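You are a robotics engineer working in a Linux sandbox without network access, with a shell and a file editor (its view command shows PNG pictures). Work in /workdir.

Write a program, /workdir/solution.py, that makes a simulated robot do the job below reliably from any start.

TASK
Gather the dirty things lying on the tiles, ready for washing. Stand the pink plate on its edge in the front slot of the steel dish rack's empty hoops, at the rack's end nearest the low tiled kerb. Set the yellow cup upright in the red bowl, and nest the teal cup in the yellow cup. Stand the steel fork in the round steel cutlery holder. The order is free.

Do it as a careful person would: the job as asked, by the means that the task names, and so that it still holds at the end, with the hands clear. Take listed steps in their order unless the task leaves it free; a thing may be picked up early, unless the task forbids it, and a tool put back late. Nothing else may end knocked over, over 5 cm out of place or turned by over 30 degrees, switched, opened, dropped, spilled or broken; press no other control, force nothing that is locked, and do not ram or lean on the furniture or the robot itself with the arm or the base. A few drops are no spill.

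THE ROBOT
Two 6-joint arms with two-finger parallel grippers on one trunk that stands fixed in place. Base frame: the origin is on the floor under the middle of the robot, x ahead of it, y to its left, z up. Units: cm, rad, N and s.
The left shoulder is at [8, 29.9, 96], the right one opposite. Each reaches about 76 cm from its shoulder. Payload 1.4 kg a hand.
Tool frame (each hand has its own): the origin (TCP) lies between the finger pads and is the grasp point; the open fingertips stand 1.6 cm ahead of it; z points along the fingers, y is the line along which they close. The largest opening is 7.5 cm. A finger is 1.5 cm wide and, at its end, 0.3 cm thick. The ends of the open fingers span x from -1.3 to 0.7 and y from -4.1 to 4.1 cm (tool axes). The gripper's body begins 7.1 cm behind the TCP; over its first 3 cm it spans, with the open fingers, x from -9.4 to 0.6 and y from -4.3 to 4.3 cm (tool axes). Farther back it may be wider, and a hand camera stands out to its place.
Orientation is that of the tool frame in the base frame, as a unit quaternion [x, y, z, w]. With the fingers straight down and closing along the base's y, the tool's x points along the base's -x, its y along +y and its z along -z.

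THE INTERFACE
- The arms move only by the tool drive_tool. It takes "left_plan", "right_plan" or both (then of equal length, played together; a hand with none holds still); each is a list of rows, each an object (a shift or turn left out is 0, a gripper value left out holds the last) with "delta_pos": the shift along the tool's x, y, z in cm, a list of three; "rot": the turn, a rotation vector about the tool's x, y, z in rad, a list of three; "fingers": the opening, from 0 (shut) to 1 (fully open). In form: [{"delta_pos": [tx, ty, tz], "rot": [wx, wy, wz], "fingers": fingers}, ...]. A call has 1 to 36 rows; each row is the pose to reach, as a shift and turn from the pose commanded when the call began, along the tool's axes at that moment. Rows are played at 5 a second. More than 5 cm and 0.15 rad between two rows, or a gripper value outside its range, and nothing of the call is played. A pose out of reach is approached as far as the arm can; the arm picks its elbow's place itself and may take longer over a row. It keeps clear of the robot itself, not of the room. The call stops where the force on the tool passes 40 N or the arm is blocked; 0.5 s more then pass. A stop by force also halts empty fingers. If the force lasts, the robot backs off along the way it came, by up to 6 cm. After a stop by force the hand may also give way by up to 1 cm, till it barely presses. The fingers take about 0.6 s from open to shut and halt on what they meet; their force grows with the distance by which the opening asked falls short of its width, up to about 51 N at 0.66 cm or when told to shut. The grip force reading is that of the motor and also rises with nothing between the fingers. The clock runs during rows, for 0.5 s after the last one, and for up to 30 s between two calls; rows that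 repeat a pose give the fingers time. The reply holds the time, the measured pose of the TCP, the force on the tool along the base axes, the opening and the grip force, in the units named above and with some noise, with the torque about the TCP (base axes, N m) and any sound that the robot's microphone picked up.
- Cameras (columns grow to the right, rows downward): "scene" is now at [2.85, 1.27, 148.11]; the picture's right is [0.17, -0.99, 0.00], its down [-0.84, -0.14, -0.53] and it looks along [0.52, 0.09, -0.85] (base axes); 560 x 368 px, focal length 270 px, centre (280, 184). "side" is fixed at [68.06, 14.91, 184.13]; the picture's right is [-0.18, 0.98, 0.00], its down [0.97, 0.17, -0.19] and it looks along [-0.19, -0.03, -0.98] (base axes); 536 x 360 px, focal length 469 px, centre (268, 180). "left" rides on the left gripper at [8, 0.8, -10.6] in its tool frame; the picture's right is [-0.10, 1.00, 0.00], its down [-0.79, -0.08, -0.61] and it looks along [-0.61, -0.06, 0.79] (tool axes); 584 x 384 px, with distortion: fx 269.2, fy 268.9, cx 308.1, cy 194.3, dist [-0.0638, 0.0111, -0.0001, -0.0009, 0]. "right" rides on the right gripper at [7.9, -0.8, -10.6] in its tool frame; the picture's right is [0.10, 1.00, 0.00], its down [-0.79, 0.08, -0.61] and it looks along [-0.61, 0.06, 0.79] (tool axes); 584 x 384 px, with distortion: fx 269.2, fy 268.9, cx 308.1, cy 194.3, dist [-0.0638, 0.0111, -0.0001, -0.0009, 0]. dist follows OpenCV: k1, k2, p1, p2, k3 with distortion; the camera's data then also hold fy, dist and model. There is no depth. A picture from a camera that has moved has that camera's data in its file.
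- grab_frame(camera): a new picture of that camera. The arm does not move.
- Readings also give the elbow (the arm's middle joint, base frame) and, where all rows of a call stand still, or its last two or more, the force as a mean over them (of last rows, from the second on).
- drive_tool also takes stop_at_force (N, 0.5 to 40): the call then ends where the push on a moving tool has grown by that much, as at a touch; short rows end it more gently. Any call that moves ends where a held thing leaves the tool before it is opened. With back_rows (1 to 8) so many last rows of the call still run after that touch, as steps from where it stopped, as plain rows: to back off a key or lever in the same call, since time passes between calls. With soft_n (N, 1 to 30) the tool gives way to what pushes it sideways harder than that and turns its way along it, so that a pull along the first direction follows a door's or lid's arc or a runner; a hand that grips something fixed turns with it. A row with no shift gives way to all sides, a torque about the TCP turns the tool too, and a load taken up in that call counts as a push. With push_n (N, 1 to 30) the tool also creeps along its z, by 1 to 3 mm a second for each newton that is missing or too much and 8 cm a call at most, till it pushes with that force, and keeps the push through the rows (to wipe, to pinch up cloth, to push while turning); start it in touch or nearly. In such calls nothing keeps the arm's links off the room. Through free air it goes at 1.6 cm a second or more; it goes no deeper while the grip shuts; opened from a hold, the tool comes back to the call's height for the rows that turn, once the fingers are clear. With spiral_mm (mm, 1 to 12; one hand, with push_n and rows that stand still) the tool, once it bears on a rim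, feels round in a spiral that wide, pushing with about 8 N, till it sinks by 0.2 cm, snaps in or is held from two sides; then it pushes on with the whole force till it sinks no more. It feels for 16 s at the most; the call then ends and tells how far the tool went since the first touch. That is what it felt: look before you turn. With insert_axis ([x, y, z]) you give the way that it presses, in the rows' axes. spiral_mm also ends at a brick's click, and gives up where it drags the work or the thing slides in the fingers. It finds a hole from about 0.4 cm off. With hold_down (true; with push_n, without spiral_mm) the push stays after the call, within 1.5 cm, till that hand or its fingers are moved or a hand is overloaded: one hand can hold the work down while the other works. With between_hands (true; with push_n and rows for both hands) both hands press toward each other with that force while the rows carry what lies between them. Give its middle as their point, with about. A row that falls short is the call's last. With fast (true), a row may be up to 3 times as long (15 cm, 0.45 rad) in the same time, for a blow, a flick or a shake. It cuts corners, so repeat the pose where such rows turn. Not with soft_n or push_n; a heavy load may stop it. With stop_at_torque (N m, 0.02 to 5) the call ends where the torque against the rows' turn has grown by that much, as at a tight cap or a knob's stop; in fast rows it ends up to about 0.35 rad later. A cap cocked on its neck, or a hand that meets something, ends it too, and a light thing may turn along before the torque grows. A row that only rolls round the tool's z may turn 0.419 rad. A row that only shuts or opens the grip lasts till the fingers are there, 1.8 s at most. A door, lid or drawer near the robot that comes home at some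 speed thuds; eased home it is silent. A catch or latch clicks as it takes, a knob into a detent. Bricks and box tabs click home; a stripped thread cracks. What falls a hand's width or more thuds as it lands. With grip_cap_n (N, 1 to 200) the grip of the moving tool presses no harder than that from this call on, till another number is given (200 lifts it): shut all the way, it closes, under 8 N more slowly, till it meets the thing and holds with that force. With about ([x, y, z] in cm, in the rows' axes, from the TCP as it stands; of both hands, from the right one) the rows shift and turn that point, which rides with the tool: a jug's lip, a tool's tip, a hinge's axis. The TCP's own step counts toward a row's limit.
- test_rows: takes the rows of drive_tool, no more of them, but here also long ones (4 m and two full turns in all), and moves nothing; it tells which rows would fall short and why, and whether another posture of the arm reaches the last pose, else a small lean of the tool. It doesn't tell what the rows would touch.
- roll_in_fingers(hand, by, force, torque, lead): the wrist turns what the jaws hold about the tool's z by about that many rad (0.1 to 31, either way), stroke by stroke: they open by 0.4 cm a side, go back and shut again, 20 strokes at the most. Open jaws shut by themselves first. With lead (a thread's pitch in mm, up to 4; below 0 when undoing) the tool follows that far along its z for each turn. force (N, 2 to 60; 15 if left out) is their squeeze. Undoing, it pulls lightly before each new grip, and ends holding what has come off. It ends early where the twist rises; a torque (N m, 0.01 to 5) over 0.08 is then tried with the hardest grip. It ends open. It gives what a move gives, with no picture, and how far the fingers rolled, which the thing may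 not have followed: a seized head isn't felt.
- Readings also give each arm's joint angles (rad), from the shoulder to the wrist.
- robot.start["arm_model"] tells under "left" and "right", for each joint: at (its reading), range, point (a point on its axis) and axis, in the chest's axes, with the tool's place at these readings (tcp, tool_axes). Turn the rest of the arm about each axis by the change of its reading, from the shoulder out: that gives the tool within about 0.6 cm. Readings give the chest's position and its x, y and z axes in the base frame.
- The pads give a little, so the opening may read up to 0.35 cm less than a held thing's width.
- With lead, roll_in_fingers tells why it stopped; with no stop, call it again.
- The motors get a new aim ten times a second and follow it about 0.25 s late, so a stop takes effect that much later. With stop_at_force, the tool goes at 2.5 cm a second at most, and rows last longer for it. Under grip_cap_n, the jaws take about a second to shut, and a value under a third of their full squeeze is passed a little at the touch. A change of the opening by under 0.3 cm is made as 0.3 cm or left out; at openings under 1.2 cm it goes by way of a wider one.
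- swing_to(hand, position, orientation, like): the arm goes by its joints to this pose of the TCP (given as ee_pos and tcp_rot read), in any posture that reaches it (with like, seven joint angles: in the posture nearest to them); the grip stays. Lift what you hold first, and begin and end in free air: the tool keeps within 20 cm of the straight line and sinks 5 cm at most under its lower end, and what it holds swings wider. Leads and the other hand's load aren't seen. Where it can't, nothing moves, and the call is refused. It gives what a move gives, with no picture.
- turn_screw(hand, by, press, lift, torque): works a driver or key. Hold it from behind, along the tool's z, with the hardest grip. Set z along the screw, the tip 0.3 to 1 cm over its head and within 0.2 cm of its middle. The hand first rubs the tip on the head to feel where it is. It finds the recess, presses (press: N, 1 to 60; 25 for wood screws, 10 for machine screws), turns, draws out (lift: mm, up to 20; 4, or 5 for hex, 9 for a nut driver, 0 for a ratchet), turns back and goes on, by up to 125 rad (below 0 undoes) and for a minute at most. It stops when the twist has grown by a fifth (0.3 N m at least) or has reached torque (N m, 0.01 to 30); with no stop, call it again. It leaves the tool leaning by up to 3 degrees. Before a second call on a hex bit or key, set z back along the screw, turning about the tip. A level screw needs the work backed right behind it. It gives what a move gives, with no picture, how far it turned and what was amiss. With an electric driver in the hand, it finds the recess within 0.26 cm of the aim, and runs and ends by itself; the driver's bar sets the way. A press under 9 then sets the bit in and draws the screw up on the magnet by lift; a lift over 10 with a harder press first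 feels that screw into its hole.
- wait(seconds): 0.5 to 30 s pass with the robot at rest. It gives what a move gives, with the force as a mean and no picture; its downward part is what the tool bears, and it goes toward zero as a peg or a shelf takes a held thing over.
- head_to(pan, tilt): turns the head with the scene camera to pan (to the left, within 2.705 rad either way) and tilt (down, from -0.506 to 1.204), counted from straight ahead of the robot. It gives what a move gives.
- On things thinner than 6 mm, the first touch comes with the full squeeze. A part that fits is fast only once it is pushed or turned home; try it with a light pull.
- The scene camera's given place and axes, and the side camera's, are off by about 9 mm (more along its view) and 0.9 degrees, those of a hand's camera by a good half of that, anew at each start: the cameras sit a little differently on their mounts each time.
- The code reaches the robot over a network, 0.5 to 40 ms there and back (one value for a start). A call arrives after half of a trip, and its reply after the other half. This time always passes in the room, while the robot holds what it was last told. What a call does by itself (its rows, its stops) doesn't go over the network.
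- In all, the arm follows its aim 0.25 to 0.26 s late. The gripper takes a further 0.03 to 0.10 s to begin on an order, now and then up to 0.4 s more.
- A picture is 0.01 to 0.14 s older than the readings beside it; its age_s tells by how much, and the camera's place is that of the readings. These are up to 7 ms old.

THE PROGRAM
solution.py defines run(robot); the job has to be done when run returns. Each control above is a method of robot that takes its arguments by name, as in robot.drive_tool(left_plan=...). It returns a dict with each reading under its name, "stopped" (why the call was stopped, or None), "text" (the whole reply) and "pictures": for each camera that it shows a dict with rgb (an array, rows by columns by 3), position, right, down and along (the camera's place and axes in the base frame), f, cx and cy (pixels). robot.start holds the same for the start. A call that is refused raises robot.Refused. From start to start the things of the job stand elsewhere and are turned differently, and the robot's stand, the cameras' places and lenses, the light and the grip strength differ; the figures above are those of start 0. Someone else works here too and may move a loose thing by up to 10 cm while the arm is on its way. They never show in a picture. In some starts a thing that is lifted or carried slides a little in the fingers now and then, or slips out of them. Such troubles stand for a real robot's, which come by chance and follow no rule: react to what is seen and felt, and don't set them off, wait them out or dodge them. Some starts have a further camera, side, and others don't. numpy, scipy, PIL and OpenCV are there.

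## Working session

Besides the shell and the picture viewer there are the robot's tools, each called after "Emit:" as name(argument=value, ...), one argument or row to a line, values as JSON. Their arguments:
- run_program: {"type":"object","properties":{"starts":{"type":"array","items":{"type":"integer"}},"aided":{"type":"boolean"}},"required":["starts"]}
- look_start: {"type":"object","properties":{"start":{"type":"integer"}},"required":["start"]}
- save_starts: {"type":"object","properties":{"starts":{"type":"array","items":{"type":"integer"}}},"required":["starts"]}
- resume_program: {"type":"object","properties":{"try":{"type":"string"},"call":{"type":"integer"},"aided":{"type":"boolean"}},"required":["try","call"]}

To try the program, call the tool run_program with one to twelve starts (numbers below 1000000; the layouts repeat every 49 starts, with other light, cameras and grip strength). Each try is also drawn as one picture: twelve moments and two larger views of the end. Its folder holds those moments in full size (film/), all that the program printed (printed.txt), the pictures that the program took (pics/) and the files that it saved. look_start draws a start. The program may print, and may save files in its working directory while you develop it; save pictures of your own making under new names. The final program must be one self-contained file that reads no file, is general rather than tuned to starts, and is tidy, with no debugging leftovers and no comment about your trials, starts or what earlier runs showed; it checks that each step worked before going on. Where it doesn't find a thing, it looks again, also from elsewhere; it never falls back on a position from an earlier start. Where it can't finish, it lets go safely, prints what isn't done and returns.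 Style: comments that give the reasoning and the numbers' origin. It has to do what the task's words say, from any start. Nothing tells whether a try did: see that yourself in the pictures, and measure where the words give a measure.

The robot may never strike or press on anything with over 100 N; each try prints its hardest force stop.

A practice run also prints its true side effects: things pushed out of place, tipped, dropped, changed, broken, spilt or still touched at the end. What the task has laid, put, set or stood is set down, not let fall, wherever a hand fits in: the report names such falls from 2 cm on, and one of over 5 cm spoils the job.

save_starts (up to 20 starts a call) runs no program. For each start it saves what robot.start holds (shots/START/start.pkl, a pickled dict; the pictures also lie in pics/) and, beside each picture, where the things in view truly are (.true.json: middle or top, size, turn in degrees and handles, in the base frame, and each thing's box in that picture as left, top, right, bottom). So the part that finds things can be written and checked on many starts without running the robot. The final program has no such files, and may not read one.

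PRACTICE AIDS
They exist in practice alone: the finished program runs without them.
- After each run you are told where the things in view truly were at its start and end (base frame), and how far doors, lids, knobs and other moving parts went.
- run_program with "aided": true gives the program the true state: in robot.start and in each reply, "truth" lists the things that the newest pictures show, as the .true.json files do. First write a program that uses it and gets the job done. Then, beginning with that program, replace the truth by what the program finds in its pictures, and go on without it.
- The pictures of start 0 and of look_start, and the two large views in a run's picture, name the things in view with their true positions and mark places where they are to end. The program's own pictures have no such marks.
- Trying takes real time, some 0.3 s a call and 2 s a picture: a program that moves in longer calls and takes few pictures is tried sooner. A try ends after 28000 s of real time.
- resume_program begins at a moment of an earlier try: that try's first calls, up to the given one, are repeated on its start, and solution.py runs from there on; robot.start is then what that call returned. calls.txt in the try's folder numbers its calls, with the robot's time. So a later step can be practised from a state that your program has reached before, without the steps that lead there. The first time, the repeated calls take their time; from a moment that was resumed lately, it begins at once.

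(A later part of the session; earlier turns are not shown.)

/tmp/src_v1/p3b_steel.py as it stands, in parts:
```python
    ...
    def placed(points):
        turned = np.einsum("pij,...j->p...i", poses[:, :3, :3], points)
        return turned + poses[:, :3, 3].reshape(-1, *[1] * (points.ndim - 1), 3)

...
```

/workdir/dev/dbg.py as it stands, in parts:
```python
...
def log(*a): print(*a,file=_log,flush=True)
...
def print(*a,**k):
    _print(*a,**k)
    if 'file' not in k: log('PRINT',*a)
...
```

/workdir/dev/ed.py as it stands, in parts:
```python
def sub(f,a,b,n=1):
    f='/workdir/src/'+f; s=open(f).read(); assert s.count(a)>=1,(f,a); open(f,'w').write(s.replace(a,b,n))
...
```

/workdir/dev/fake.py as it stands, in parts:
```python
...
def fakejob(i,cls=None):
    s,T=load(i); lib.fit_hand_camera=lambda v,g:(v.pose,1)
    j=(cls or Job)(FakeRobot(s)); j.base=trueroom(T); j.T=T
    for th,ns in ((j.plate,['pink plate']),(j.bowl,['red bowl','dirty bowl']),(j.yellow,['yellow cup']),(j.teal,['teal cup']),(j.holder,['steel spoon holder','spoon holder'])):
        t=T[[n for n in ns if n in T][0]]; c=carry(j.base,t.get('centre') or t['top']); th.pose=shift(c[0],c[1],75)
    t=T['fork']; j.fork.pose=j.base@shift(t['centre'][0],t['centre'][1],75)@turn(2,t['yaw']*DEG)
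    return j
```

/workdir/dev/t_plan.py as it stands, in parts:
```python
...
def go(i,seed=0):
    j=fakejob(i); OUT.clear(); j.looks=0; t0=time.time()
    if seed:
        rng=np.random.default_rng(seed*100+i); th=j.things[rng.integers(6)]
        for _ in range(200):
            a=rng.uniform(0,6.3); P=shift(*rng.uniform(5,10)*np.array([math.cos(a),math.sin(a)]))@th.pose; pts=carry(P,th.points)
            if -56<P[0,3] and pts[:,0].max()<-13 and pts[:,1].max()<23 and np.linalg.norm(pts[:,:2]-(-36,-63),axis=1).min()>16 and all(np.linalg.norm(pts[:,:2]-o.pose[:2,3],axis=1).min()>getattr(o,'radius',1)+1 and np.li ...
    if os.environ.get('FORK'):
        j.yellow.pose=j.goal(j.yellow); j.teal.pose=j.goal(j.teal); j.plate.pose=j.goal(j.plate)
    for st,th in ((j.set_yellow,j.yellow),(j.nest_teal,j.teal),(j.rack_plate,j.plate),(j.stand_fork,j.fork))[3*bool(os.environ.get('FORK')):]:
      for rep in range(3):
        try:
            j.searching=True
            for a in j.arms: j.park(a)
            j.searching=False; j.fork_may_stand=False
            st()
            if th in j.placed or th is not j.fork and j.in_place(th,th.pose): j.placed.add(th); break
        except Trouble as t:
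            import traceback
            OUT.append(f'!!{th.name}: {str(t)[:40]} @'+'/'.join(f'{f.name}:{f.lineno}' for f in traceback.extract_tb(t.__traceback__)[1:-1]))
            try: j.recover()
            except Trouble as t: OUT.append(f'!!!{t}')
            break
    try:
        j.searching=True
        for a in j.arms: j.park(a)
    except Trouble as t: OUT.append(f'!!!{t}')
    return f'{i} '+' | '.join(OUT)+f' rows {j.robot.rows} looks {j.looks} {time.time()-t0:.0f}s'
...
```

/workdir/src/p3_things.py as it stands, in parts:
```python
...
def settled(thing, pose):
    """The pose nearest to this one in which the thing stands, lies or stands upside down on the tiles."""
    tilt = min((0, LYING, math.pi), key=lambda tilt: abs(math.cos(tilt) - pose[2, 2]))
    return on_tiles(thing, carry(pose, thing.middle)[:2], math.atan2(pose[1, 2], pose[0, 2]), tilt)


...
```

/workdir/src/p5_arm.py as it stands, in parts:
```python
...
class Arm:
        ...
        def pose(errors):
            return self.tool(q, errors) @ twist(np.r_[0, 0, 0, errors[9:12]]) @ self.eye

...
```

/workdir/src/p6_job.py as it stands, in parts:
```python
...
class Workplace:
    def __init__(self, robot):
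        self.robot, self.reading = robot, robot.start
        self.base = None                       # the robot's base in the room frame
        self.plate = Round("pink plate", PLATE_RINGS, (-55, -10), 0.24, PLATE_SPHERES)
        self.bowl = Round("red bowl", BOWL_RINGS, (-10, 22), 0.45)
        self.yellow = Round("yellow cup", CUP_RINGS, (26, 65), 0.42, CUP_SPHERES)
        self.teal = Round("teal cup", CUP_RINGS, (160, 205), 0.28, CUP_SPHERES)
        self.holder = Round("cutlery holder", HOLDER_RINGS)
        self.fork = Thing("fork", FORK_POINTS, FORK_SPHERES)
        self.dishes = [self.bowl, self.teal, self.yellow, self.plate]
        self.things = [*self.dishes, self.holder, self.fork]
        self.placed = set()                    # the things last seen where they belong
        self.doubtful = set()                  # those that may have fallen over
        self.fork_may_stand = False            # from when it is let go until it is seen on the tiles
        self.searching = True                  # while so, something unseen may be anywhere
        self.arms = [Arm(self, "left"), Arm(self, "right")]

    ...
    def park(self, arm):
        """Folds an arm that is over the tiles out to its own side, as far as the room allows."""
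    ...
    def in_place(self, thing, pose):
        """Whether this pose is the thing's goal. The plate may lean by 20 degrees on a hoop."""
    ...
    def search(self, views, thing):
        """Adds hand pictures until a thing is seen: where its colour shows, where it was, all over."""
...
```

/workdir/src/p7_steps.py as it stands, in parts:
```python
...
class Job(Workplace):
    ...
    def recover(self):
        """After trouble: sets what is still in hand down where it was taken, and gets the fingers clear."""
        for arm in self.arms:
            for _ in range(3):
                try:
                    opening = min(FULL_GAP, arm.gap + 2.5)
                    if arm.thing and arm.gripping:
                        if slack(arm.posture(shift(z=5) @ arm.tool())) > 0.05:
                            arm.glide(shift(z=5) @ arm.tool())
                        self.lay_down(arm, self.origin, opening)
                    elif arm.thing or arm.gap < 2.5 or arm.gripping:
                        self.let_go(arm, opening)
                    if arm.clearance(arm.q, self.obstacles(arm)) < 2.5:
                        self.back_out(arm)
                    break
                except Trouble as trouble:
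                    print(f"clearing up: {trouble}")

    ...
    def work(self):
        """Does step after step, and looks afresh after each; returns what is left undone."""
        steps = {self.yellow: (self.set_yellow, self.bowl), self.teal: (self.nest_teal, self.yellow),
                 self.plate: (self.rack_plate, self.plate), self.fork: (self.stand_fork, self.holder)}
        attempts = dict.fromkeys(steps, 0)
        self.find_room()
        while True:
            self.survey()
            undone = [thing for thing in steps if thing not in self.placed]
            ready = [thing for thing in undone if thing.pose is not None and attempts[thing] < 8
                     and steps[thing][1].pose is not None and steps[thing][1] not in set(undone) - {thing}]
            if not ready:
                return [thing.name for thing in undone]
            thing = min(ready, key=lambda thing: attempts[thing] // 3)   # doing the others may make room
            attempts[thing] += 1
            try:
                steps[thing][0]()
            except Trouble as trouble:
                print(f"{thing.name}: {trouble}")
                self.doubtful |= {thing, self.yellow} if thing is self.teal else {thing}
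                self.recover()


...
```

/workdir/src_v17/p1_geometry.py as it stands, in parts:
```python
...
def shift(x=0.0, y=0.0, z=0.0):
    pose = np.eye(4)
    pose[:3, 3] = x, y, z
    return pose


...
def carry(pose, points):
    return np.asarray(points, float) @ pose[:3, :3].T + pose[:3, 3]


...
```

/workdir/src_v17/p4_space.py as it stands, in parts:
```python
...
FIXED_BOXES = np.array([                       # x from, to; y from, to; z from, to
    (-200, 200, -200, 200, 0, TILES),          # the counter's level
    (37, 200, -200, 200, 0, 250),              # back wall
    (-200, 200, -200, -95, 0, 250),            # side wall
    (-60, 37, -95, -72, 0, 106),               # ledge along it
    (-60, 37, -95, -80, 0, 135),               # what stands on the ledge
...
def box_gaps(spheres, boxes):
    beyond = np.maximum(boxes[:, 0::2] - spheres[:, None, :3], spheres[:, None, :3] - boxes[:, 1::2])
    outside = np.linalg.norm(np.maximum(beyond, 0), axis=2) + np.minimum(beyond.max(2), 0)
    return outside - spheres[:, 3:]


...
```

Emit:
run_program(
  starts=[1,2,4,5,6,7],
  aided=true,
)

```text
start 1: the program ran to its end; ended at 340 s after 154 calls; force stops 0; side effects: none; picture: runs/018_start1/film.png
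truly, at the start (base frame, cm): pink plate middle [49.1, 15.3, 76.7], turned -1.0 degrees; left front plate slot top [75.4, 11.5, 84.5], turned -86.0 degrees; yellow cup middle [49.0, -10.8, 79.0], turned -73.0 degrees; dirty bowl top [24.5, 21.1, 76.0], turned 96.0 degrees; teal cup middle [38.6, -5.5, 79.0], turned 5.0 degrees; dirty cup top [49.0, -10.8, 75.6], turned -73.0 degrees; fork middle [24.9, -14.4, 76.1], turned 134.0 degrees; spoon holder top [47.0, -23.2, 75.4], turned 1.0 degrees; steel spoon holder middle [47.0, -23.2, 80.8], turned 1.0 degrees; red bowl middle [24.5, 21.1, 78.2], turned 96.0 degrees; steel wok turner middle [53.0, -49.5, 85.1], turned -153.0 degrees; big wash pot middle [44.5, -53.9, 81.3], turned -99.0 degrees; blue scouring sponge middle [62.0, -20.8, 75.9]; small white bowl middle [77.3, -14.0, 92.6], turned 15.0 degrees; mint green pan middle [76.0, -13.5, 88.8], turned 157.0 degrees
truly, at the end (base frame, cm): pink plate middle [49.1, 15.3, 76.7], turned -1.0 degrees; left front plate slot top [75.4, 11.5, 84.5], turned -86.0 degrees; yellow cup middle [24.4, 21.8, 80.0], turned -154.0 degrees; dirty bowl top [24.4, 21.3, 76.0], turned 96.0 degrees; teal cup middle [24.4, 21.8, 84.7], turned 49.0 degrees; dirty cup top [24.4, 21.8, 76.6], turned -154.0 degrees; fork middle [24.9, -14.4, 76.1], turned 134.0 degrees; spoon holder top [47.0, -23.2, 75.4], turned 1.0 degrees; red bowl middle [24.4, 21.3, 78.2], turned 96.0 degrees; big wash pot middle [44.5, -53.9, 81.3], turned -99.0 degrees; steel wok turner middle [53.0, -49.5, 85.1], turned -153.0 degrees
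truly, parts that move: blue tap lever turns from 0 (shut) to 90 (open) degrees: 0 at the start, 0 to 0 on the way, 0 at the end
yellow cup: dropped on purpose
teal cup: dropped on purpose

start 2: the program ran to its end; ended at 234 s after 120 calls; force stops 0; side effects: none; picture: runs/018_start2/film.png
truly, at the start (base frame, cm): pink plate middle [54.7, -17.8, 76.7], turned 102.0 degrees; left front plate slot top [83.0, -26.8, 84.5], turned -92.0 degrees; yellow cup middle [58.0, -39.1, 79.0], turned -92.0 degrees; dirty bowl top [32.0, -12.3, 76.0], turned -98.0 degrees; teal cup middle [48.1, -42.1, 79.0], turned 76.0 degrees; dirty cup top [58.0, -39.1, 75.6], turned -92.0 degrees; fork middle [30.3, -51.7, 76.1], turned 110.0 degrees; spoon holder top [50.8, -62.5, 75.4], turned -154.0 degrees; red bowl middle [32.0, -12.3, 78.2], turned -98.0 degrees; sponge middle [50.4, 56.2, 76.6]; steel spoon holder middle [50.8, -62.5, 80.8], turned -154.0 degrees
truly, at the end (base frame, cm): pink plate middle [55.0, -17.7, 76.7], turned 101.0 degrees; left front plate slot top [83.0, -26.8, 84.5], turned -92.0 degrees; yellow cup middle [32.5, -12.1, 80.0], turned -78.0 degrees; dirty bowl top [32.1, -12.3, 76.0], turned -98.0 degrees; teal cup middle [32.5, -12.1, 84.9], turned 16.0 degrees; dirty cup top [32.5, -12.1, 76.6], turned -78.0 degrees; fork middle [30.3, -51.7, 76.1], turned 110.0 degrees; spoon holder top [50.8, -62.5, 75.4], turned -154.0 degrees; sponge middle [50.4, 56.2, 76.6]
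yellow cup: dropped on purpose
teal cup: dropped on purpose

start 4: the program ran to its end; ended at 148 s after 65 calls; force stops 0; side effects: dirty cup tipped; dirty cup was dropped, not set down; yellow cup was let fall 5 cm into its place; picture: runs/018_start4/film.png
truly, at the start (base frame, cm): pink plate middle [53.2, 0.9, 76.7], turned 104.0 degrees; left front plate slot top [78.6, -5.4, 84.5], turned -88.0 degrees; yellow cup middle [54.7, -19.7, 79.0], turned -88.0 degrees; dirty bowl top [28.6, -7.2, 76.0], turned -95.0 degrees; teal cup middle [39.3, -22.3, 79.0], turned 7.0 degrees; dirty cup top [54.7, -19.7, 75.6], turned -88.0 degrees; fork middle [28.8, -36.6, 76.1], turned 110.0 degrees; spoon holder top [49.2, -32.0, 75.4], turned -88.0 degrees; steel spoon holder middle [49.2, -32.0, 80.8], turned -88.0 degrees; red bowl middle [28.6, -7.2, 78.2], turned -95.0 degrees
truly, at the end (base frame, cm): pink plate middle [53.2, 0.9, 76.7], turned 104.0 degrees; left front plate slot top [78.6, -5.4, 84.5], turned -88.0 degrees; yellow cup middle [39.7, -7.3, 78.4], turned -168.0 degrees; dirty bowl top [28.5, -7.3, 76.0], turned -95.0 degrees; teal cup middle [34.4, -28.9, 79.0], turned 6.0 degrees; dirty cup top [40.1, -10.6, 77.9], turned -168.0 degrees; fork middle [28.8, -36.6, 76.1], turned 110.0 degrees; spoon holder top [49.2, -32.0, 75.4], turned -88.0 degrees; blue tap lever middle [36.6, -81.1, 120.2], turned to 0.0 degrees (shut 0.0, open 90.0); sponge middle [39.6, 74.7, 76.6]; big wash pot middle [45.5, -69.8, 81.3], turned -101.0 degrees
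truly, parts that move: blue tap lever turns from 0 (shut) to 90 (open) degrees: 0 at the start, 0 to 0 on the way, 0 at the end
yellow cup: dropped on purpose
yellow cup: no arm can take the yellow cup and bring it to its place
yellow cup: the left arm was stopped: stopped in row 6 (left hand): the held thing left the tool; the commanded pose is now the measured one

start 5: the program ran to its end; ended at 186 s after 99 calls; force stops 0; side effects: none; picture: runs/018_start5/film.png
truly, at the start (base frame, cm): pink plate middle [44.3, 49.1, 76.7], turned -43.0 degrees; left front plate slot top [69.5, 66.0, 84.5], turned -43.0 degrees; yellow cup middle [62.2, 39.0, 79.0], turned -43.0 degrees; dirty bowl top [32.1, 30.7, 76.0], turned -141.0 degrees; teal cup middle [51.6, 33.8, 79.0], turned -136.0 degrees; dirty cup top [62.2, 39.0, 75.6], turned -43.0 degrees; fork middle [54.0, 12.1, 76.1], turned -97.0 degrees; spoon holder top [67.6, 25.3, 75.4], turned -10.0 degrees; red bowl middle [32.1, 30.7, 78.2], turned -141.0 degrees
truly, at the end (base frame, cm): pink plate middle [44.4, 49.6, 76.7], turned -41.0 degrees; left front plate slot top [69.5, 66.0, 84.5], turned -43.0 degrees; yellow cup middle [31.6, 31.6, 80.0], turned -132.0 degrees; dirty bowl top [31.9, 30.6, 76.0], turned -141.0 degrees; teal cup middle [31.6, 31.6, 85.0], turned 60.0 degrees; dirty cup top [31.6, 31.6, 76.6], turned -132.0 degrees; fork middle [54.0, 12.1, 76.1], turned -97.0 degrees; spoon holder top [67.6, 25.3, 75.4], turned -10.0 degrees; red bowl middle [31.9, 30.6, 78.2], turned -141.0 degrees
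yellow cup: dropped on purpose
teal cup: dropped on purpose

start 6: the program ran to its end; ended at 227 s after 122 calls; force stops 0; side effects: none; picture: runs/018_start6/film.png
truly, at the start (base frame, cm): pink plate middle [51.8, 13.0, 76.7], turned 86.0 degrees; left front plate slot top [79.2, 7.8, 84.5], turned -93.0 degrees; yellow cup middle [53.9, -4.0, 79.0], turned -93.0 degrees; dirty bowl top [28.9, 18.6, 76.0], turned 11.0 degrees; teal cup middle [34.7, 1.8, 79.0], turned 168.0 degrees; dirty cup top [53.9, -4.0, 75.6], turned -93.0 degrees; fork middle [27.2, -22.8, 76.1], turned 106.0 degrees; spoon holder top [46.9, -27.7, 75.4], turned -174.0 degrees; red bowl middle [28.9, 18.6, 78.2], turned 11.0 degrees; steel spoon holder middle [46.9, -27.7, 80.8], turned -174.0 degrees
truly, at the end (base frame, cm): pink plate middle [51.8, 13.0, 76.7], turned 86.0 degrees; left front plate slot top [79.2, 7.8, 84.5], turned -93.0 degrees; yellow cup middle [29.2, 19.3, 80.0], turned 148.0 degrees; dirty bowl top [29.0, 19.0, 76.0], turned -4.0 degrees; teal cup middle [29.2, 19.3, 84.5], turned 71.0 degrees; dirty cup top [29.2, 19.3, 76.6], turned 148.0 degrees; fork middle [27.2, -22.8, 76.1], turned 106.0 degrees; spoon holder top [46.9, -27.7, 75.4], turned -174.0 degrees; big wash pot middle [39.7, -52.8, 81.3], turned -106.0 degrees; steel wok turner middle [48.8, -49.6, 85.1], turned -161.0 degrees; steel spoon holder middle [46.9, -27.7, 80.8], turned -174.0 degrees; red bowl middle [29.0, 19.0, 78.2], turned -4.0 degrees
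truly, parts that move: blue tap lever turns from 0 (shut) to 90 (open) degrees: 0 at the start, 0 to 0 on the way, 0 at the end
yellow cup: dropped on purpose
teal cup: dropped on purpose

start 7: the program ran to its end; ended at 173 s after 91 calls; force stops 0; side effects: dirty cup was dropped, not set down; yellow cup was let fall 6 cm into its place; picture: runs/018_start7/film.png
truly, at the start (base frame, cm): pink plate middle [51.5, 11.7, 76.7], turned 3.0 degrees; left front plate slot top [77.9, 2.8, 84.5], turned -92.0 degrees; yellow cup middle [52.9, -9.5, 79.0], turned -92.0 degrees; dirty bowl top [27.0, 10.1, 76.0], turned 162.0 degrees; teal cup middle [42.3, -8.9, 79.0], turned 110.0 degrees; dirty cup top [52.9, -9.5, 75.6], turned -92.0 degrees; fork middle [23.3, -18.7, 76.1], turned 66.0 degrees; spoon holder top [46.5, -21.2, 75.4], turned -92.0 degrees; steel spoon holder middle [46.5, -21.2, 80.8], turned -92.0 degrees; red bowl middle [27.0, 10.1, 78.2], turned 162.0 degrees; blue scouring sponge middle [60.9, -27.7, 75.9]
truly, at the end (base frame, cm): pink plate middle [56.7, 4.9, 76.7], turned 3.0 degrees; left front plate slot top [77.9, 2.8, 84.5], turned -92.0 degrees; yellow cup middle [28.1, 8.3, 80.0], turned -2.0 degrees; dirty bowl top [27.0, 10.2, 76.0], turned 162.0 degrees; teal cup middle [28.1, 8.3, 84.8], turned -176.0 degrees; dirty cup top [28.1, 8.3, 76.6], turned -2.0 degrees; fork middle [23.3, -18.7, 76.1], turned 66.0 degrees; spoon holder top [46.6, -21.8, 75.4], turned -88.0 degrees; big wash pot middle [39.7, -58.6, 81.3], turned -105.0 degrees; steel wok turner middle [48.7, -55.1, 85.1], turned -160.0 degrees; steel spoon holder middle [46.6, -21.8, 80.8], turned -88.0 degrees
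truly, parts that move: blue tap lever turns from 0 (shut) to 90 (open) degrees: 0 at the start, 0 to 0 on the way, 0 at the end
yellow cup: dropped on purpose
teal cup: dropped on purpose
```

```bash
cd /workdir && for r in 4 1 2 5 6 7; do echo == $r; grep "TRUE yellow\|TRUE teal\|     yellow\|     teal\|PRINT\|>move_cup\|fingers 0\|>let_go" runs/018_start$r/log.txt | awk '/dropped on/{f=1} f' | grep -v "IN HAND\|PLACED" | sed 's/ F \[.*//; s/\[7[0-9.]*, 8[0-9.]*\]//; s/  */ /g' | cut -c1-70 | paste -sd'|' | cut -c1-1700; done
```

```text
== 4
PRINT yellow cup: dropped on purpose|>let_go right | teal cup ([-45.2, -21.6, 75.0], 0, 0) | yellow cup ([-33.0, -4.8, 77.6], 146, 80) |>move_cup yellow cup |PRINT yellow cup: no arm can take the yellow cup and bring it to its p| teal cup ([-45.2, -21.7, 75.0], 0, 0) | yellow cup ([-33.1, -5.3, 78.9], -147, 83) |>move_cup yellow cup | t=117.5 fingers 0 -> 6.55 12.7 [-35.04 -3.27 78.91]|PRINT yellow cup: the left arm was stopped: stopped in row 6 (left han|>let_go left | TRUE yellow cup [-39.34 0.83 78.4 ] tilt 82 yaw -170 | teal cup ([-45.2, -21.7, 75.0], 1, 0) | yellow cup ([-38.3, -4.1, 78.3], 138, 79) 
== 1
PRINT yellow cup: dropped on purpose|>let_go right | TRUE yellow cup [-17.97 -13.07 78.4 ] tilt 80 yaw 56 | TRUE teal cup [-40.08 -14.46 79. ] tilt 0 yaw 0 | teal cup ([-39.0, -14.6, 75.0], -23, 0) | yellow cup ([-19.5, -10.1, 78.2], -124, 79) |>move_cup yellow cup | t=103.6 fingers 0 -> 6.38 15.5 [-18.22 -11.11 78.83]|>let_go left | TRUE yellow cup [-51.27 -5.76 78.4 ] tilt 80 yaw 10 | teal cup ([-39.0, -14.6, 75.0], -15, 0) | yellow cup ([-50.2, -2.0, 77.6], -92, 80) | t=166.4 fingers 0 -> 0.46 23.8 [-47.81 -8.81 81.64]|>let_go right | TRUE yellow cup [-50.82 14.38 80. ] tilt 0 yaw -157 | teal cup ([-39.0, -14.6, 75.0],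 -16, 0) | t=218.8 fingers 0 -> 0.44 23.5 [-37.44 -11.54 82.72]|PRINT teal cup: dropped on purpose|>let_go left | teal cup ([-41.1, 0.9, 77.6], 122, 80) |>move_cup teal cup | t=272.2 fingers 0 -> 6.48 10.7 [-42.29 3.21 78.93]|>let_go right | TRUE teal cup [-43.14 -18.51 78.4 ] tilt 80 yaw -36 | teal cup ([-45.1, -20.9, 77.6], 37, 80) | t=315.2 fingers 0 -> 0.41 24.0 [-38.87 -17.25 82.76]|>let_go left | TRUE teal cup [-50.92 14.38 84.7 ] tilt 1 yaw 44 [80.5, 88.8] 
== 2
PRINT yellow cup: dropped on purpose|>let_go right | teal cup ([-34.2, -16.7, 75.0], 9, 0) | yellow cup ([-28.4, 4.4, 78.8], 28, 82) |>move_cup yellow cup | t=71.2 fingers 0 -> 6.8 10.3 [-26.83 6.15 79.39]|>let_go right | TRUE yellow cup [-42.69 -24.7 78.4 ] tilt 82 yaw 134 | teal cup ([-34.3, -16.7, 75.0], 10, 0) | yellow cup ([-40.7, -21.0, 78.0], -92, 76) | t=106.5 fingers 0 -> 0.4 26.8 [-44.85 -26.48 82.94]|>let_go right | TRUE yellow cup [-49.93 11.92 80. ] tilt 0 yaw -76 | teal cup ([-34.3, -16.7, 75.0], 7, 0) | t=139.2 fingers 0 -> 0.44 27.5 [-37.78 -17.65 82.49]|PRINT teal cup: dropped on purpose|>let_go right | TRUE yellow cup [-49.73 11.73 80. ] tilt 0 yaw -76 | teal cup ([-40.9, -0.7, 83.8], 179, 178) |>move_cup teal cup | t=179.8 fingers 0 -> 6.42 9.7 [-41.03 -0.66 81.12]|>let_go right | TRUE teal cup [-40.59 -5.14 78.4 ] tilt 80 yaw -51 | teal cup ([-39.1, -1.2, 78.1], -105, 77) | t=214.9 fingers 0 -> 0.38 28.1 [-42.61 -7.38 82.35]|>let_go right | TRUE yellow cup [-49.73 11.83 80. ] tilt 0 yaw -77 | TRUE teal cup [-49.73 11.83 84.9 ] tilt 2 yaw 17 [80.8, 89.1] 
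== 5
PRINT yellow cup: dropped on purpose|>let_go left | TRUE teal cup [-35.4 -8.55 79. ] tilt 0 yaw -186 | teal cup ([-36.0, -9.1, 75.0], 4, 0) | yellow cup ([-23.6, 7.7, 78.8], 96, 81) |>move_cup yellow cup | t=62.6 fingers 0 -> 6.61 15.9 [-26.1 8.89 79.15]|>let_go left | TRUE yellow cup [-48.65 -10.89 79. ] tilt 0 yaw 56 | teal cup ([-36.0, -9.1, 75.0], 11, 0) | yellow cup ([-49.1, -11.5, 75.0], 8, 0) | t=102.4 fingers 0 -> 0.44 24.6 [-52.31 -10.26 82.45]|>let_go left | TRUE yellow cup [-50.09 3.74 80. ] tilt 0 yaw -181 | teal cup ([-36.0, -9.2, 75.0], 10, 0) | t=132.2 fingers 0 -> 0.44 24.8 [-39.41 -7.85 82.47]|PRINT teal cup: dropped on purpose|>let_go left | teal cup ([-38.9, -6.5, 77.6], 85, 61) | t=167.9 fingers 0 -> 0.37 23.9 [-38.09 -0.44 83.38]| TRUE yellow cup [-50.38 3.75 80. ] tilt 0 yaw -181 |>let_go left | TRUE yellow cup [-50.42 4.53 80. ] tilt 0 yaw -179 | TRUE teal cup [-50.42 4.53 85. ] tilt 5 yaw 13 [80.6, 89.4] 
== 6
PRINT yellow cup: dropped on purpose|>let_go right | teal cup ([-44.0, -8.7, 75.0], -10, 0) | yellow cup ([-47.2, 5.5, 79.3], 179, 76) |>move_cup yellow cup | t=90.3 fingers 0 -> 6.57 15.5 [-48.26 7.01 79.38]|>let_go right | TRUE yellow cup [-42.69 -24.12 78.4 ] tilt 80 yaw -128 | teal cup ([-44.0, -8.7, 75.0], -11, 0) | yellow cup ([-47.2, -26.2, 77.6], 47, 80) | t=133.0 fingers 0 -> 0.44 26.7 [-41.49 -22.41 82.28]|>let_go left | TRUE yellow cup [-48.44 7.34 80. ] tilt 0 yaw 155 | teal cup ([-44.0, -8.7, 75.0], -8, 0) | t=166.8 fingers 0 -> 0.44 24.2 [-47.36 -7.22 82.29]|PRINT teal cup: dropped on purpose|>let_go left | teal cup ([-44.5, -2.2, 75.0], 0, 0) | t=208.3 fingers 0 -> 0.44 24.0 [-43.34 -5.31 82.38]|>let_go left | TRUE yellow cup [-48.56 7.83 80. ] tilt 0 yaw 151 | TRUE teal cup [-48.56 7.83 84.5 ] tilt 3 yaw 74 [80.2, 88.8]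 
== 7
PRINT yellow cup: dropped on purpose|>let_go right | teal cup ([-35.2, -13.1, 75.0], 10, 0) | t=72.8 fingers 0 -> 0.42 23.0 [-35.09 -9.6 82.61]|PRINT teal cup: dropped on purpose|>let_go right | TRUE yellow cup [-50.6 2.23 80. ] tilt 0 yaw -1 | teal cup ([-36.5, -2.9, 77.6], -85, 80) |>move_cup teal cup | t=119.8 fingers 0 -> 6.53 11.5 [-36.25 -5.12 78.34]|>let_go right | TRUE teal cup [-44.3 -30.74 79. ] tilt 0 yaw 159 | teal cup ([-43.9, -29.5, 75.0], 3, 0) | t=155.7 fingers 0 -> 0.41 28.3 [-47.1 -28.06 82.41]|>let_go right | TRUE teal cup [-50.6 2.23 84.8 ] tilt 2 yaw -174 [80.7, 89.0] 
```

```bash
cd /workdir && awk '/DROPPING/{f=1} f' runs/018_start4/log.txt | grep -v "red bowl\|pink plate\|holder\|fork\|teal cup" | sed 's/  */ /g' | grep "TRUE\|look [0-9]\|overview\|yellow cup (\|->\|t=11[0-9]\|t=12[0-9]" | cut -c1-170
```

```text
 t=31.1 fingers 1.44 -> 1.44 0.0 [-32.48 -4.44 91.02] F [ 2. 0.6 -0.4] 
 TRUE yellow cup [-36.64 -1.68 78.4 ] tilt 80 yaw -114 [72.7, 84.2] IN HAND est-true [ 6.24 -5.57 9.45] est tilt 1
 t=34.2 fingers 3.94 -> 3.96 0.1 [-32.47 -4.44 91.06] F [5.1 2. 0.9] 
 overview 5
 look 6 right sd 0.17
 look 7 left sd 0.33
 look 8 left sd 0.25
 look 9 left sd 0.18
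 yellow cup ([-33.0, -4.8, 77.6], 146, 80) 
 overview 10
 look 11 right sd 0.15
 yellow cup ([-33.1, -5.3, 78.9], -147, 83) 
 look 12 left sd 0.18
 look 13 left sd 0.17
 t=111.7 left 7 rows at [-40.44 -3.42 84.68] err [-0.1 -0.17 -0.21] 0.7 deg F [ 1.5 -2.4 1.6] gap 7.51 0.1 slack 0.55 
 look 14 left sd 0.20
 -> [-33.56 -4.71 78.41] -145
 t=112.8 left 3 rows at [-39.16 -3.11 82.62] err [-0.32 -0.01 0.33] 0.3 deg F [-0.8 1.2 1.7] gap 7.51 0.0 slack 0.55 
 t=113.5 left 1 rows at [-38.9 -2.99 82.01] err [-0.07 0.11 -0.27] 0.2 deg F [-3.1 4.5 0.5] gap 7.51 0.0 slack 0.55 
 t=114.3 left 1 rows at [-38.75 -3.28 82.4 ] err [ 0.08 -0.18 0.11] 0.3 deg F [-3.3 5.2 0.6] gap 7.51 0.0 slack 0.54 
 t=115.8 left 5 rows at [-35.25 -3.07 78.8 ] err [0.13 0.43 0.11] 0.8 deg F [-5.1 6.5 0.6] gap 7.51 0.0 slack 0.50 
 t=117.5 fingers 0 -> 6.55 12.7 [-35.04 -3.27 78.91] F [-3. 3.2 0.7] 
 t=119.0 left 5 rows at [-35.32 -2.81 82.19] err [-0.28 0.46 -1.72] 1.5 deg F [ 0.1 -0.3 -2.5] gap 6.55 12.7 slack 0.47 
 t=122.1 left 21 rows at [-36.86 5.1 85.97] err [ 12.8 -13.24 4.21] 88.9 deg F [-3.1 3.1 0.2] gap 3.92 0.2 slack 0.52 stopped in row 6 (left hand): the held thing left th
 t=123.6 fingers 6.42 -> 6.44 0.1 [-36.93 5.02 85.97] F [1.2 0.5 0. ] 
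 t=125.3 left 6 rows at [-39.47 5.46 90.55] err [-0.07 0.27 -0.88] 1.2 deg F [ 2. -0.7 -1.9] gap 6.44 0.0 slack 0.51 
 t=126.0 left 1 rows at [-39.31 5.22 91.48] err [0.09 0.03 0.05] 0.3 deg F [ 0. 1.8 -2.7] gap 6.44 0.0 slack 0.49 
 TRUE yellow cup [-39.34 0.83 78.4 ] tilt 82 yaw -170 [73.0, 83.7] 
 overview 15
 look 16 right sd 0.15
 yellow cup ([-38.3, -4.1, 78.3], 138, 79) 
```

```bash
cd /workdir/dev && python3 - <<'E'
from ed import *
sub('p6_job.py','''        self.fork_may_stand = False''','''        self.dropped = set()                   # those that slipped and have not been taken up since
        self.fork_may_stand = False''')
sub('p7_steps.py','''                    elif arm.thing or arm.gap < 2.5 or arm.gripping:
''','''                    elif arm.thing or arm.gap < 2.5 or arm.gripping:
                        self.dropped |= {arm.thing} - {None}
''')
sub('p7_steps.py','''            undone = [thing for thing in steps if thing not in self.placed]
''','''            # What merely fell into its place is taken again and set down properly.
            undone = [thing for thing in steps if thing not in self.placed - self.dropped]
''')
sub('p7_steps.py','''            attempts[thing] += 1
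''','''            attempts[thing] += 1
            self.dropped.discard(thing)
''')
E
sed -i 's/for rep in range(3):/for rep in range(4):/' t_plan.py
OMP_NUM_THREADS=1 timeout 570 python3 t_plan.py 1 > /tmp/tp1.txt 2>&1; grep -c . /tmp/tp1.txt; grep '!!' /tmp/tp1.txt | cut -c1-330
```

```text
40
3 [pink plate [-24.  11.]] | yell l 1.5 | teal l 1.1 | !!pink plate: no arm can take the pink plate and bring @rack_plate:386/e:8 | stand_fork r 2.4 x0 f+1 t30 s0 rows 409 looks 12 4s
31 [yellow cup [-18. -19.]] | !!yellow cup: no arm can take the yellow cup and bring @set_yellow:313/set_cup:294/e:8 | !!teal cup: no arm can take the teal cup and bring i @nest_teal:316/set_cup:294/e:8 | !!pink plate: no arm can take the pink plate and bring @rack_plate:386/e:8 | stand_fork r 2.4 x-1 f+1 t20 s0 rows 143 looks 7
38 [pink plate [-25.  10.]] | yell l 1.7 | teal l 1.1 | !!pink plate: no arm can take the pink plate and bring @rack_plate:386/e:8 | stand_fork r 3.0 x-2 f+1 t10 s0 rows 384 looks 11 4s
```

```bash
cd /workdir/dev && OMP_NUM_THREADS=1 timeout 570 python3 t_plan.py 2 > /tmp/tp2.txt 2>&1; grep -c . /tmp/tp2.txt; grep '!!' /tmp/tp2.txt | cut -c1-330; cd ..; cat > dev/t_moved.py <<'E'
import re,glob,sys,numpy as np
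# first unexplained displacement of each thing
for f in sorted(glob.glob('/workdir/runs/01[0-9]*/log.txt')+glob.glob('/workdir/runs/0[2-9]*/log.txt')):
    first={}; last={}; touched=set(); t=0; when={}; ctx=''
    for l in open(f):
        m=re.search(r't=(\S+)',l); t=float(m[1]) if m else t
        if l.startswith(('>set_y','>nest','>rack','>stand')): ctx=l[1:6]
        if l.startswith('>lift'): touched.add(' '.join(l.split()[2:]))
        if l.startswith('>draw_plate'): touched.add('pink plate')
        m=re.search(r'TRUE ([a-z ]+) \[(.*?)\]',l)
        if m and m[1] not in touched:
            p=np.array(m[2].split(),float); first.setdefault(m[1],p); last[m[1]]=p
            if np.linalg.norm(p-first[m[1]])>2: when.setdefault(m[1],(t,ctx))
    for n in when: print(f.split('/')[-2],n,first[n][:2].round(),'->',last[n][:2].round(),round(np.linalg.norm(first[n]-last[n]),1),when[n])
E
python3 dev/t_moved.py
```

```text
40
17 [cutlery holder [-31. -39.]] | yell l 1.7 | teal l 1.2 | draw_plate l 3.3 | rack_plate l 1.9 l35 s20 | !!fork: no arm can take the fork and bring it to @stand_fork:490/e:8 rows 476 looks 9 3s
27 [yellow cup [-19. -14.]] | !!yellow cup: no arm can take the yellow cup and bring @set_yellow:313/set_cup:294/e:8 | !!teal cup: no arm can take the teal cup and bring i @nest_teal:316/set_cup:294/e:8 | !!pink plate: no arm can take the pink plate and bring @rack_plate:386/e:8 | stand_fork r 2.3 x0 f+1 t30 s0 rows 175 looks 7 
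011_start8 teal cup [-35. -13.] -> [-33. -18.] 5.4 (28.4, 'rack_')
012_start13 pink plate [-28.   7.] -> [-30.   1.] 6.0 (21.2, 'set_y')
012_start34 teal cup [-40. -24.] -> [-32. -22.] 8.0 (73.8, 'nest_')
012_start34 red bowl [-51.  13.] -> [-51.   8.] 5.5 (454.4, 'nest_')
013_start1 teal cup [-39. -14.] -> [-35.  -7.] 8.2 (23.0, 'set_y')
013_start2 teal cup [-33. -18.] -> [-39. -13.] 7.9 (14.8, 'set_y')
013_start5 teal cup [-35.  -9.] -> [-43. -10.] 7.6 (19.4, 'set_y')
014_start66 fork [-50. -28.] -> [-48. -30.] 2.5 (188.6, 'stand')
014_start71 fork [-53. -24.] -> [-51. -20.] 4.3 (182.8, 'stand')
014_start80 fork [-50. -14.] -> [-49. -12.] 2.2 (137.9, 'stand')
016_start14 fork [-47. -32.] -> [-48. -27.] 5.8 (96.2, 'nest_')
016_start57 teal cup [-33. -12.] -> [-28. -15.] 6.0 (55.6, 'nest_')
017_start36 yellow cup [-24. -14.] -> [-15.  -9.] 10.0 (37.5, 'set_y')
018_start4 teal cup [-40. -14.] -> [-46. -21.] 8.2 (18.9, 'set_y')
018_start7 pink plate [-27.   7.] -> [-22.   0.] 8.6 (136.3, 'nest_')
```

```bash
cd /workdir/dev && cat > t_move.py <<'E'
"""planner coverage with one thing moved: t_move.py KIND N | KIND n1 n2 ..."""
from t_plan import *
import traceback,builtins
def moved(kind,n):
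    j=fakejob(n%40); rng=np.random.default_rng(n+7); th=getattr(j,kind)
    for _ in range(500):
        a=rng.uniform(0,6.3); P=shift(*rng.uniform(5,10)*np.array([math.cos(a),math.sin(a)]))@th.pose; pts=carry(P,th.points)
        def far(o): return np.linalg.norm(pts[:,None,:2]-carry(o.pose,o.points)[:,:2],axis=2).min()>.8 and np.linalg.norm(P[:2,3]-o.pose[:2,3])>6
        sp=np.column_stack([pts,np.zeros(len(pts))])
        if -57<pts[:,0].min() and box_gaps(sp,FIXED_BOXES[1:]).min()>.3 and np.linalg.norm(pts[:,:2]-(-36,-63),axis=1).min()>16 and all(far(o) for o in j.things if o is not th): th.pose=P; break
    return j,th
def go3(kind,n):
    j,th=moved(kind,n); OUT.clear(); j.looks=0; t0=time.time(); head=f'{n} [{th.pose[:2,3].round()}] '
    def survey():
        j.searching=True
        for a in j.arms: j.park(a)
        for t in j.dishes:
            if j.in_place(t,t.pose): j.placed.add(t)
            else: t.pose=settled(t,t.pose)
        j.fork_may_stand=j.fork in j.placed; j.searching=False
        if th in j.placed and not os.environ.get('WHOLE'): raise StopIteration
    j.survey=survey; j.find_room=lambda:None
    lib.print=lambda s:OUT.append('!'+s[:4]+':'+s.split(': ')[1][:22]) if '!'+s[:4]+':'+s.split(': ')[1][:22] not in OUT[-1:] else None
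    try: un=j.work()
    except StopIteration: un=[]
    return not un,head+' | '.join(OUT)+f' {time.time()-t0:.0f}s'
if __name__=='__main__':
    from multiprocessing import Pool
    L=range(*map(int,sys.argv[2].split(':'))) if ':' in sys.argv[2] else map(int,sys.argv[2:])
    with Pool(2) as p: R=p.starmap(go3,[(sys.argv[1],n) for n in L],1)
    print(sys.argv[1],sum(r[0] for r in R),'of',len(R),'without trouble',sum(r[0] and '!' not in r[1] for r in R))
    for ok,s in R:
        if not ok or os.environ.get('ALL'): print(s)
E
(for k in yellow plate teal fork; do OMP_NUM_THREADS=1 python3 t_move.py $k 0:120; done) > /tmp/tm.txt 2>&1; cut -c1-260 /tmp/tm.txt
```

```text
Still running in the background as job /tmp/bash_jobs.1000/9858b3632fe5 (pid 2813).
```

```bash
sed 's/no arm can take the [a-z]*/NOARM/g; s/ x-\?[0-9]* f[+-]1 t-\?[0-9]* s-\?[0-9]*//g' /tmp/tm.txt | cut -c1-200
```

```text
yellow 107 of 120 without trouble 107
20 [[-16. -17.]] !yell:NOARM | rack_plate l 2.5 l35 s30 | stand_fork r 2.5 | !yell:NOARM 70s
27 [[-18. -20.]] !yell:NOARM | !pink:NOARM | stand_fork r 2.3 | !yell:NOARM | !pink:NOARM | !yell:NOARM | !pink:NOARM 53s
28 [[-16. -17.]] !yell:NOARM | !pink:NOARM | stand_fork r 2.6 | !yell:NOARM | !pink:NOARM | !yell:NOARM | !pink:NOARM 30s
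34 [[-16. -15.]] !yell:NOARM | rack_plate r 1.7 l35 s0 | move_fork r 8.3 | stand_fork r 3.1 | !yell:NOARM 87s
50 [[-20. -17.]] !yell:NOARM | draw_plate l 4.3 | rack_plate l 3.5 l35 s20 | move_fork l 5.5 | stand_fork l 4.4 | !yell:NOARM 48s
59 [[-17. -17.]] !yell:NOARM | rack_plate l 2.2 l35 s20 | stand_fork r 2.7 | !yell:NOARM 71s
61 [[-16. -14.]] !yell:NOARM | draw_plate l 4.0 | rack_plate l 3.0 l40 s0 | stand_fork l 3.3 | !yell:NOARM 55s
67 [[-19. -18.]] !yell:NOARM | !pink:NOARM | stand_fork r 2.3 | !yell:NOARM | !pink:NOARM | !yell:NOARM | !pink:NOARM 58s
68 [[-16. -17.]] !yell:NOARM | !pink:NOARM | stand_fork r 2.6 | !yell:NOARM | !pink:NOARM | !yell:NOARM | !pink:NOARM 31s
93 [[-20. -20.]] !yell:NOARM | draw_plate l 5.3 | rack_plate l 3.8 l35 s30 | !fork:NOARM | !yell:NOARM | !fork:NOARM | !yell:NOARM | !fork:NOARM 37s
103 [[-18. -16.]] !yell:NOARM | !pink:NOARM | stand_fork l 2.8 | !yell:NOARM | !pink:NOARM | !yell:NOARM | !pink:NOARM 35s
111 [[-16. -17.]] !yell:NOARM | !pink:NOARM | stand_fork r 2.4 | !yell:NOARM | !pink:NOARM | !yell:NOARM | !pink:NOARM 43s
112 [[-16. -15.]] !yell:NOARM | !pink:NOARM | stand_fork r 2.4 | !yell:NOARM | !pink:NOARM | !yell:NOARM | !pink:NOARM 31s
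plate 115 of 120 without trouble 115
12 [[-30.  12.]] yell l 1.8 | teal l 1.1 | !pink:NOARM | move_fork r 6.6 | stand_fork l 4.6 | !pink:NOARM 5s
53 [[-30.  12.]] move_cup l 3.2 | yell l 1.6 | teal r 1.4 | !pink:NOARM | stand_fork r 3.4 | !pink:NOARM 7s
58 [[-31.  11.]] yell l 1.6 | teal l 1.2 | !pink:NOARM | move_fork l 5.1 | stand_fork l 4.3 | !pink:NOARM 5s
78 [[-23.  13.]] yell l 1.7 | teal l 1.1 | !pink:NOARM | stand_fork r 3.0 | !pink:NOARM 6s
117 [[-31.   8.]] yell l 1.9 | teal r 1.9 | !pink:NOARM | stand_fork r 3.2 | !pink:NOARM 4s
teal 120 of 120 without trouble 120
fork 120 of 120 without trouble 120
```

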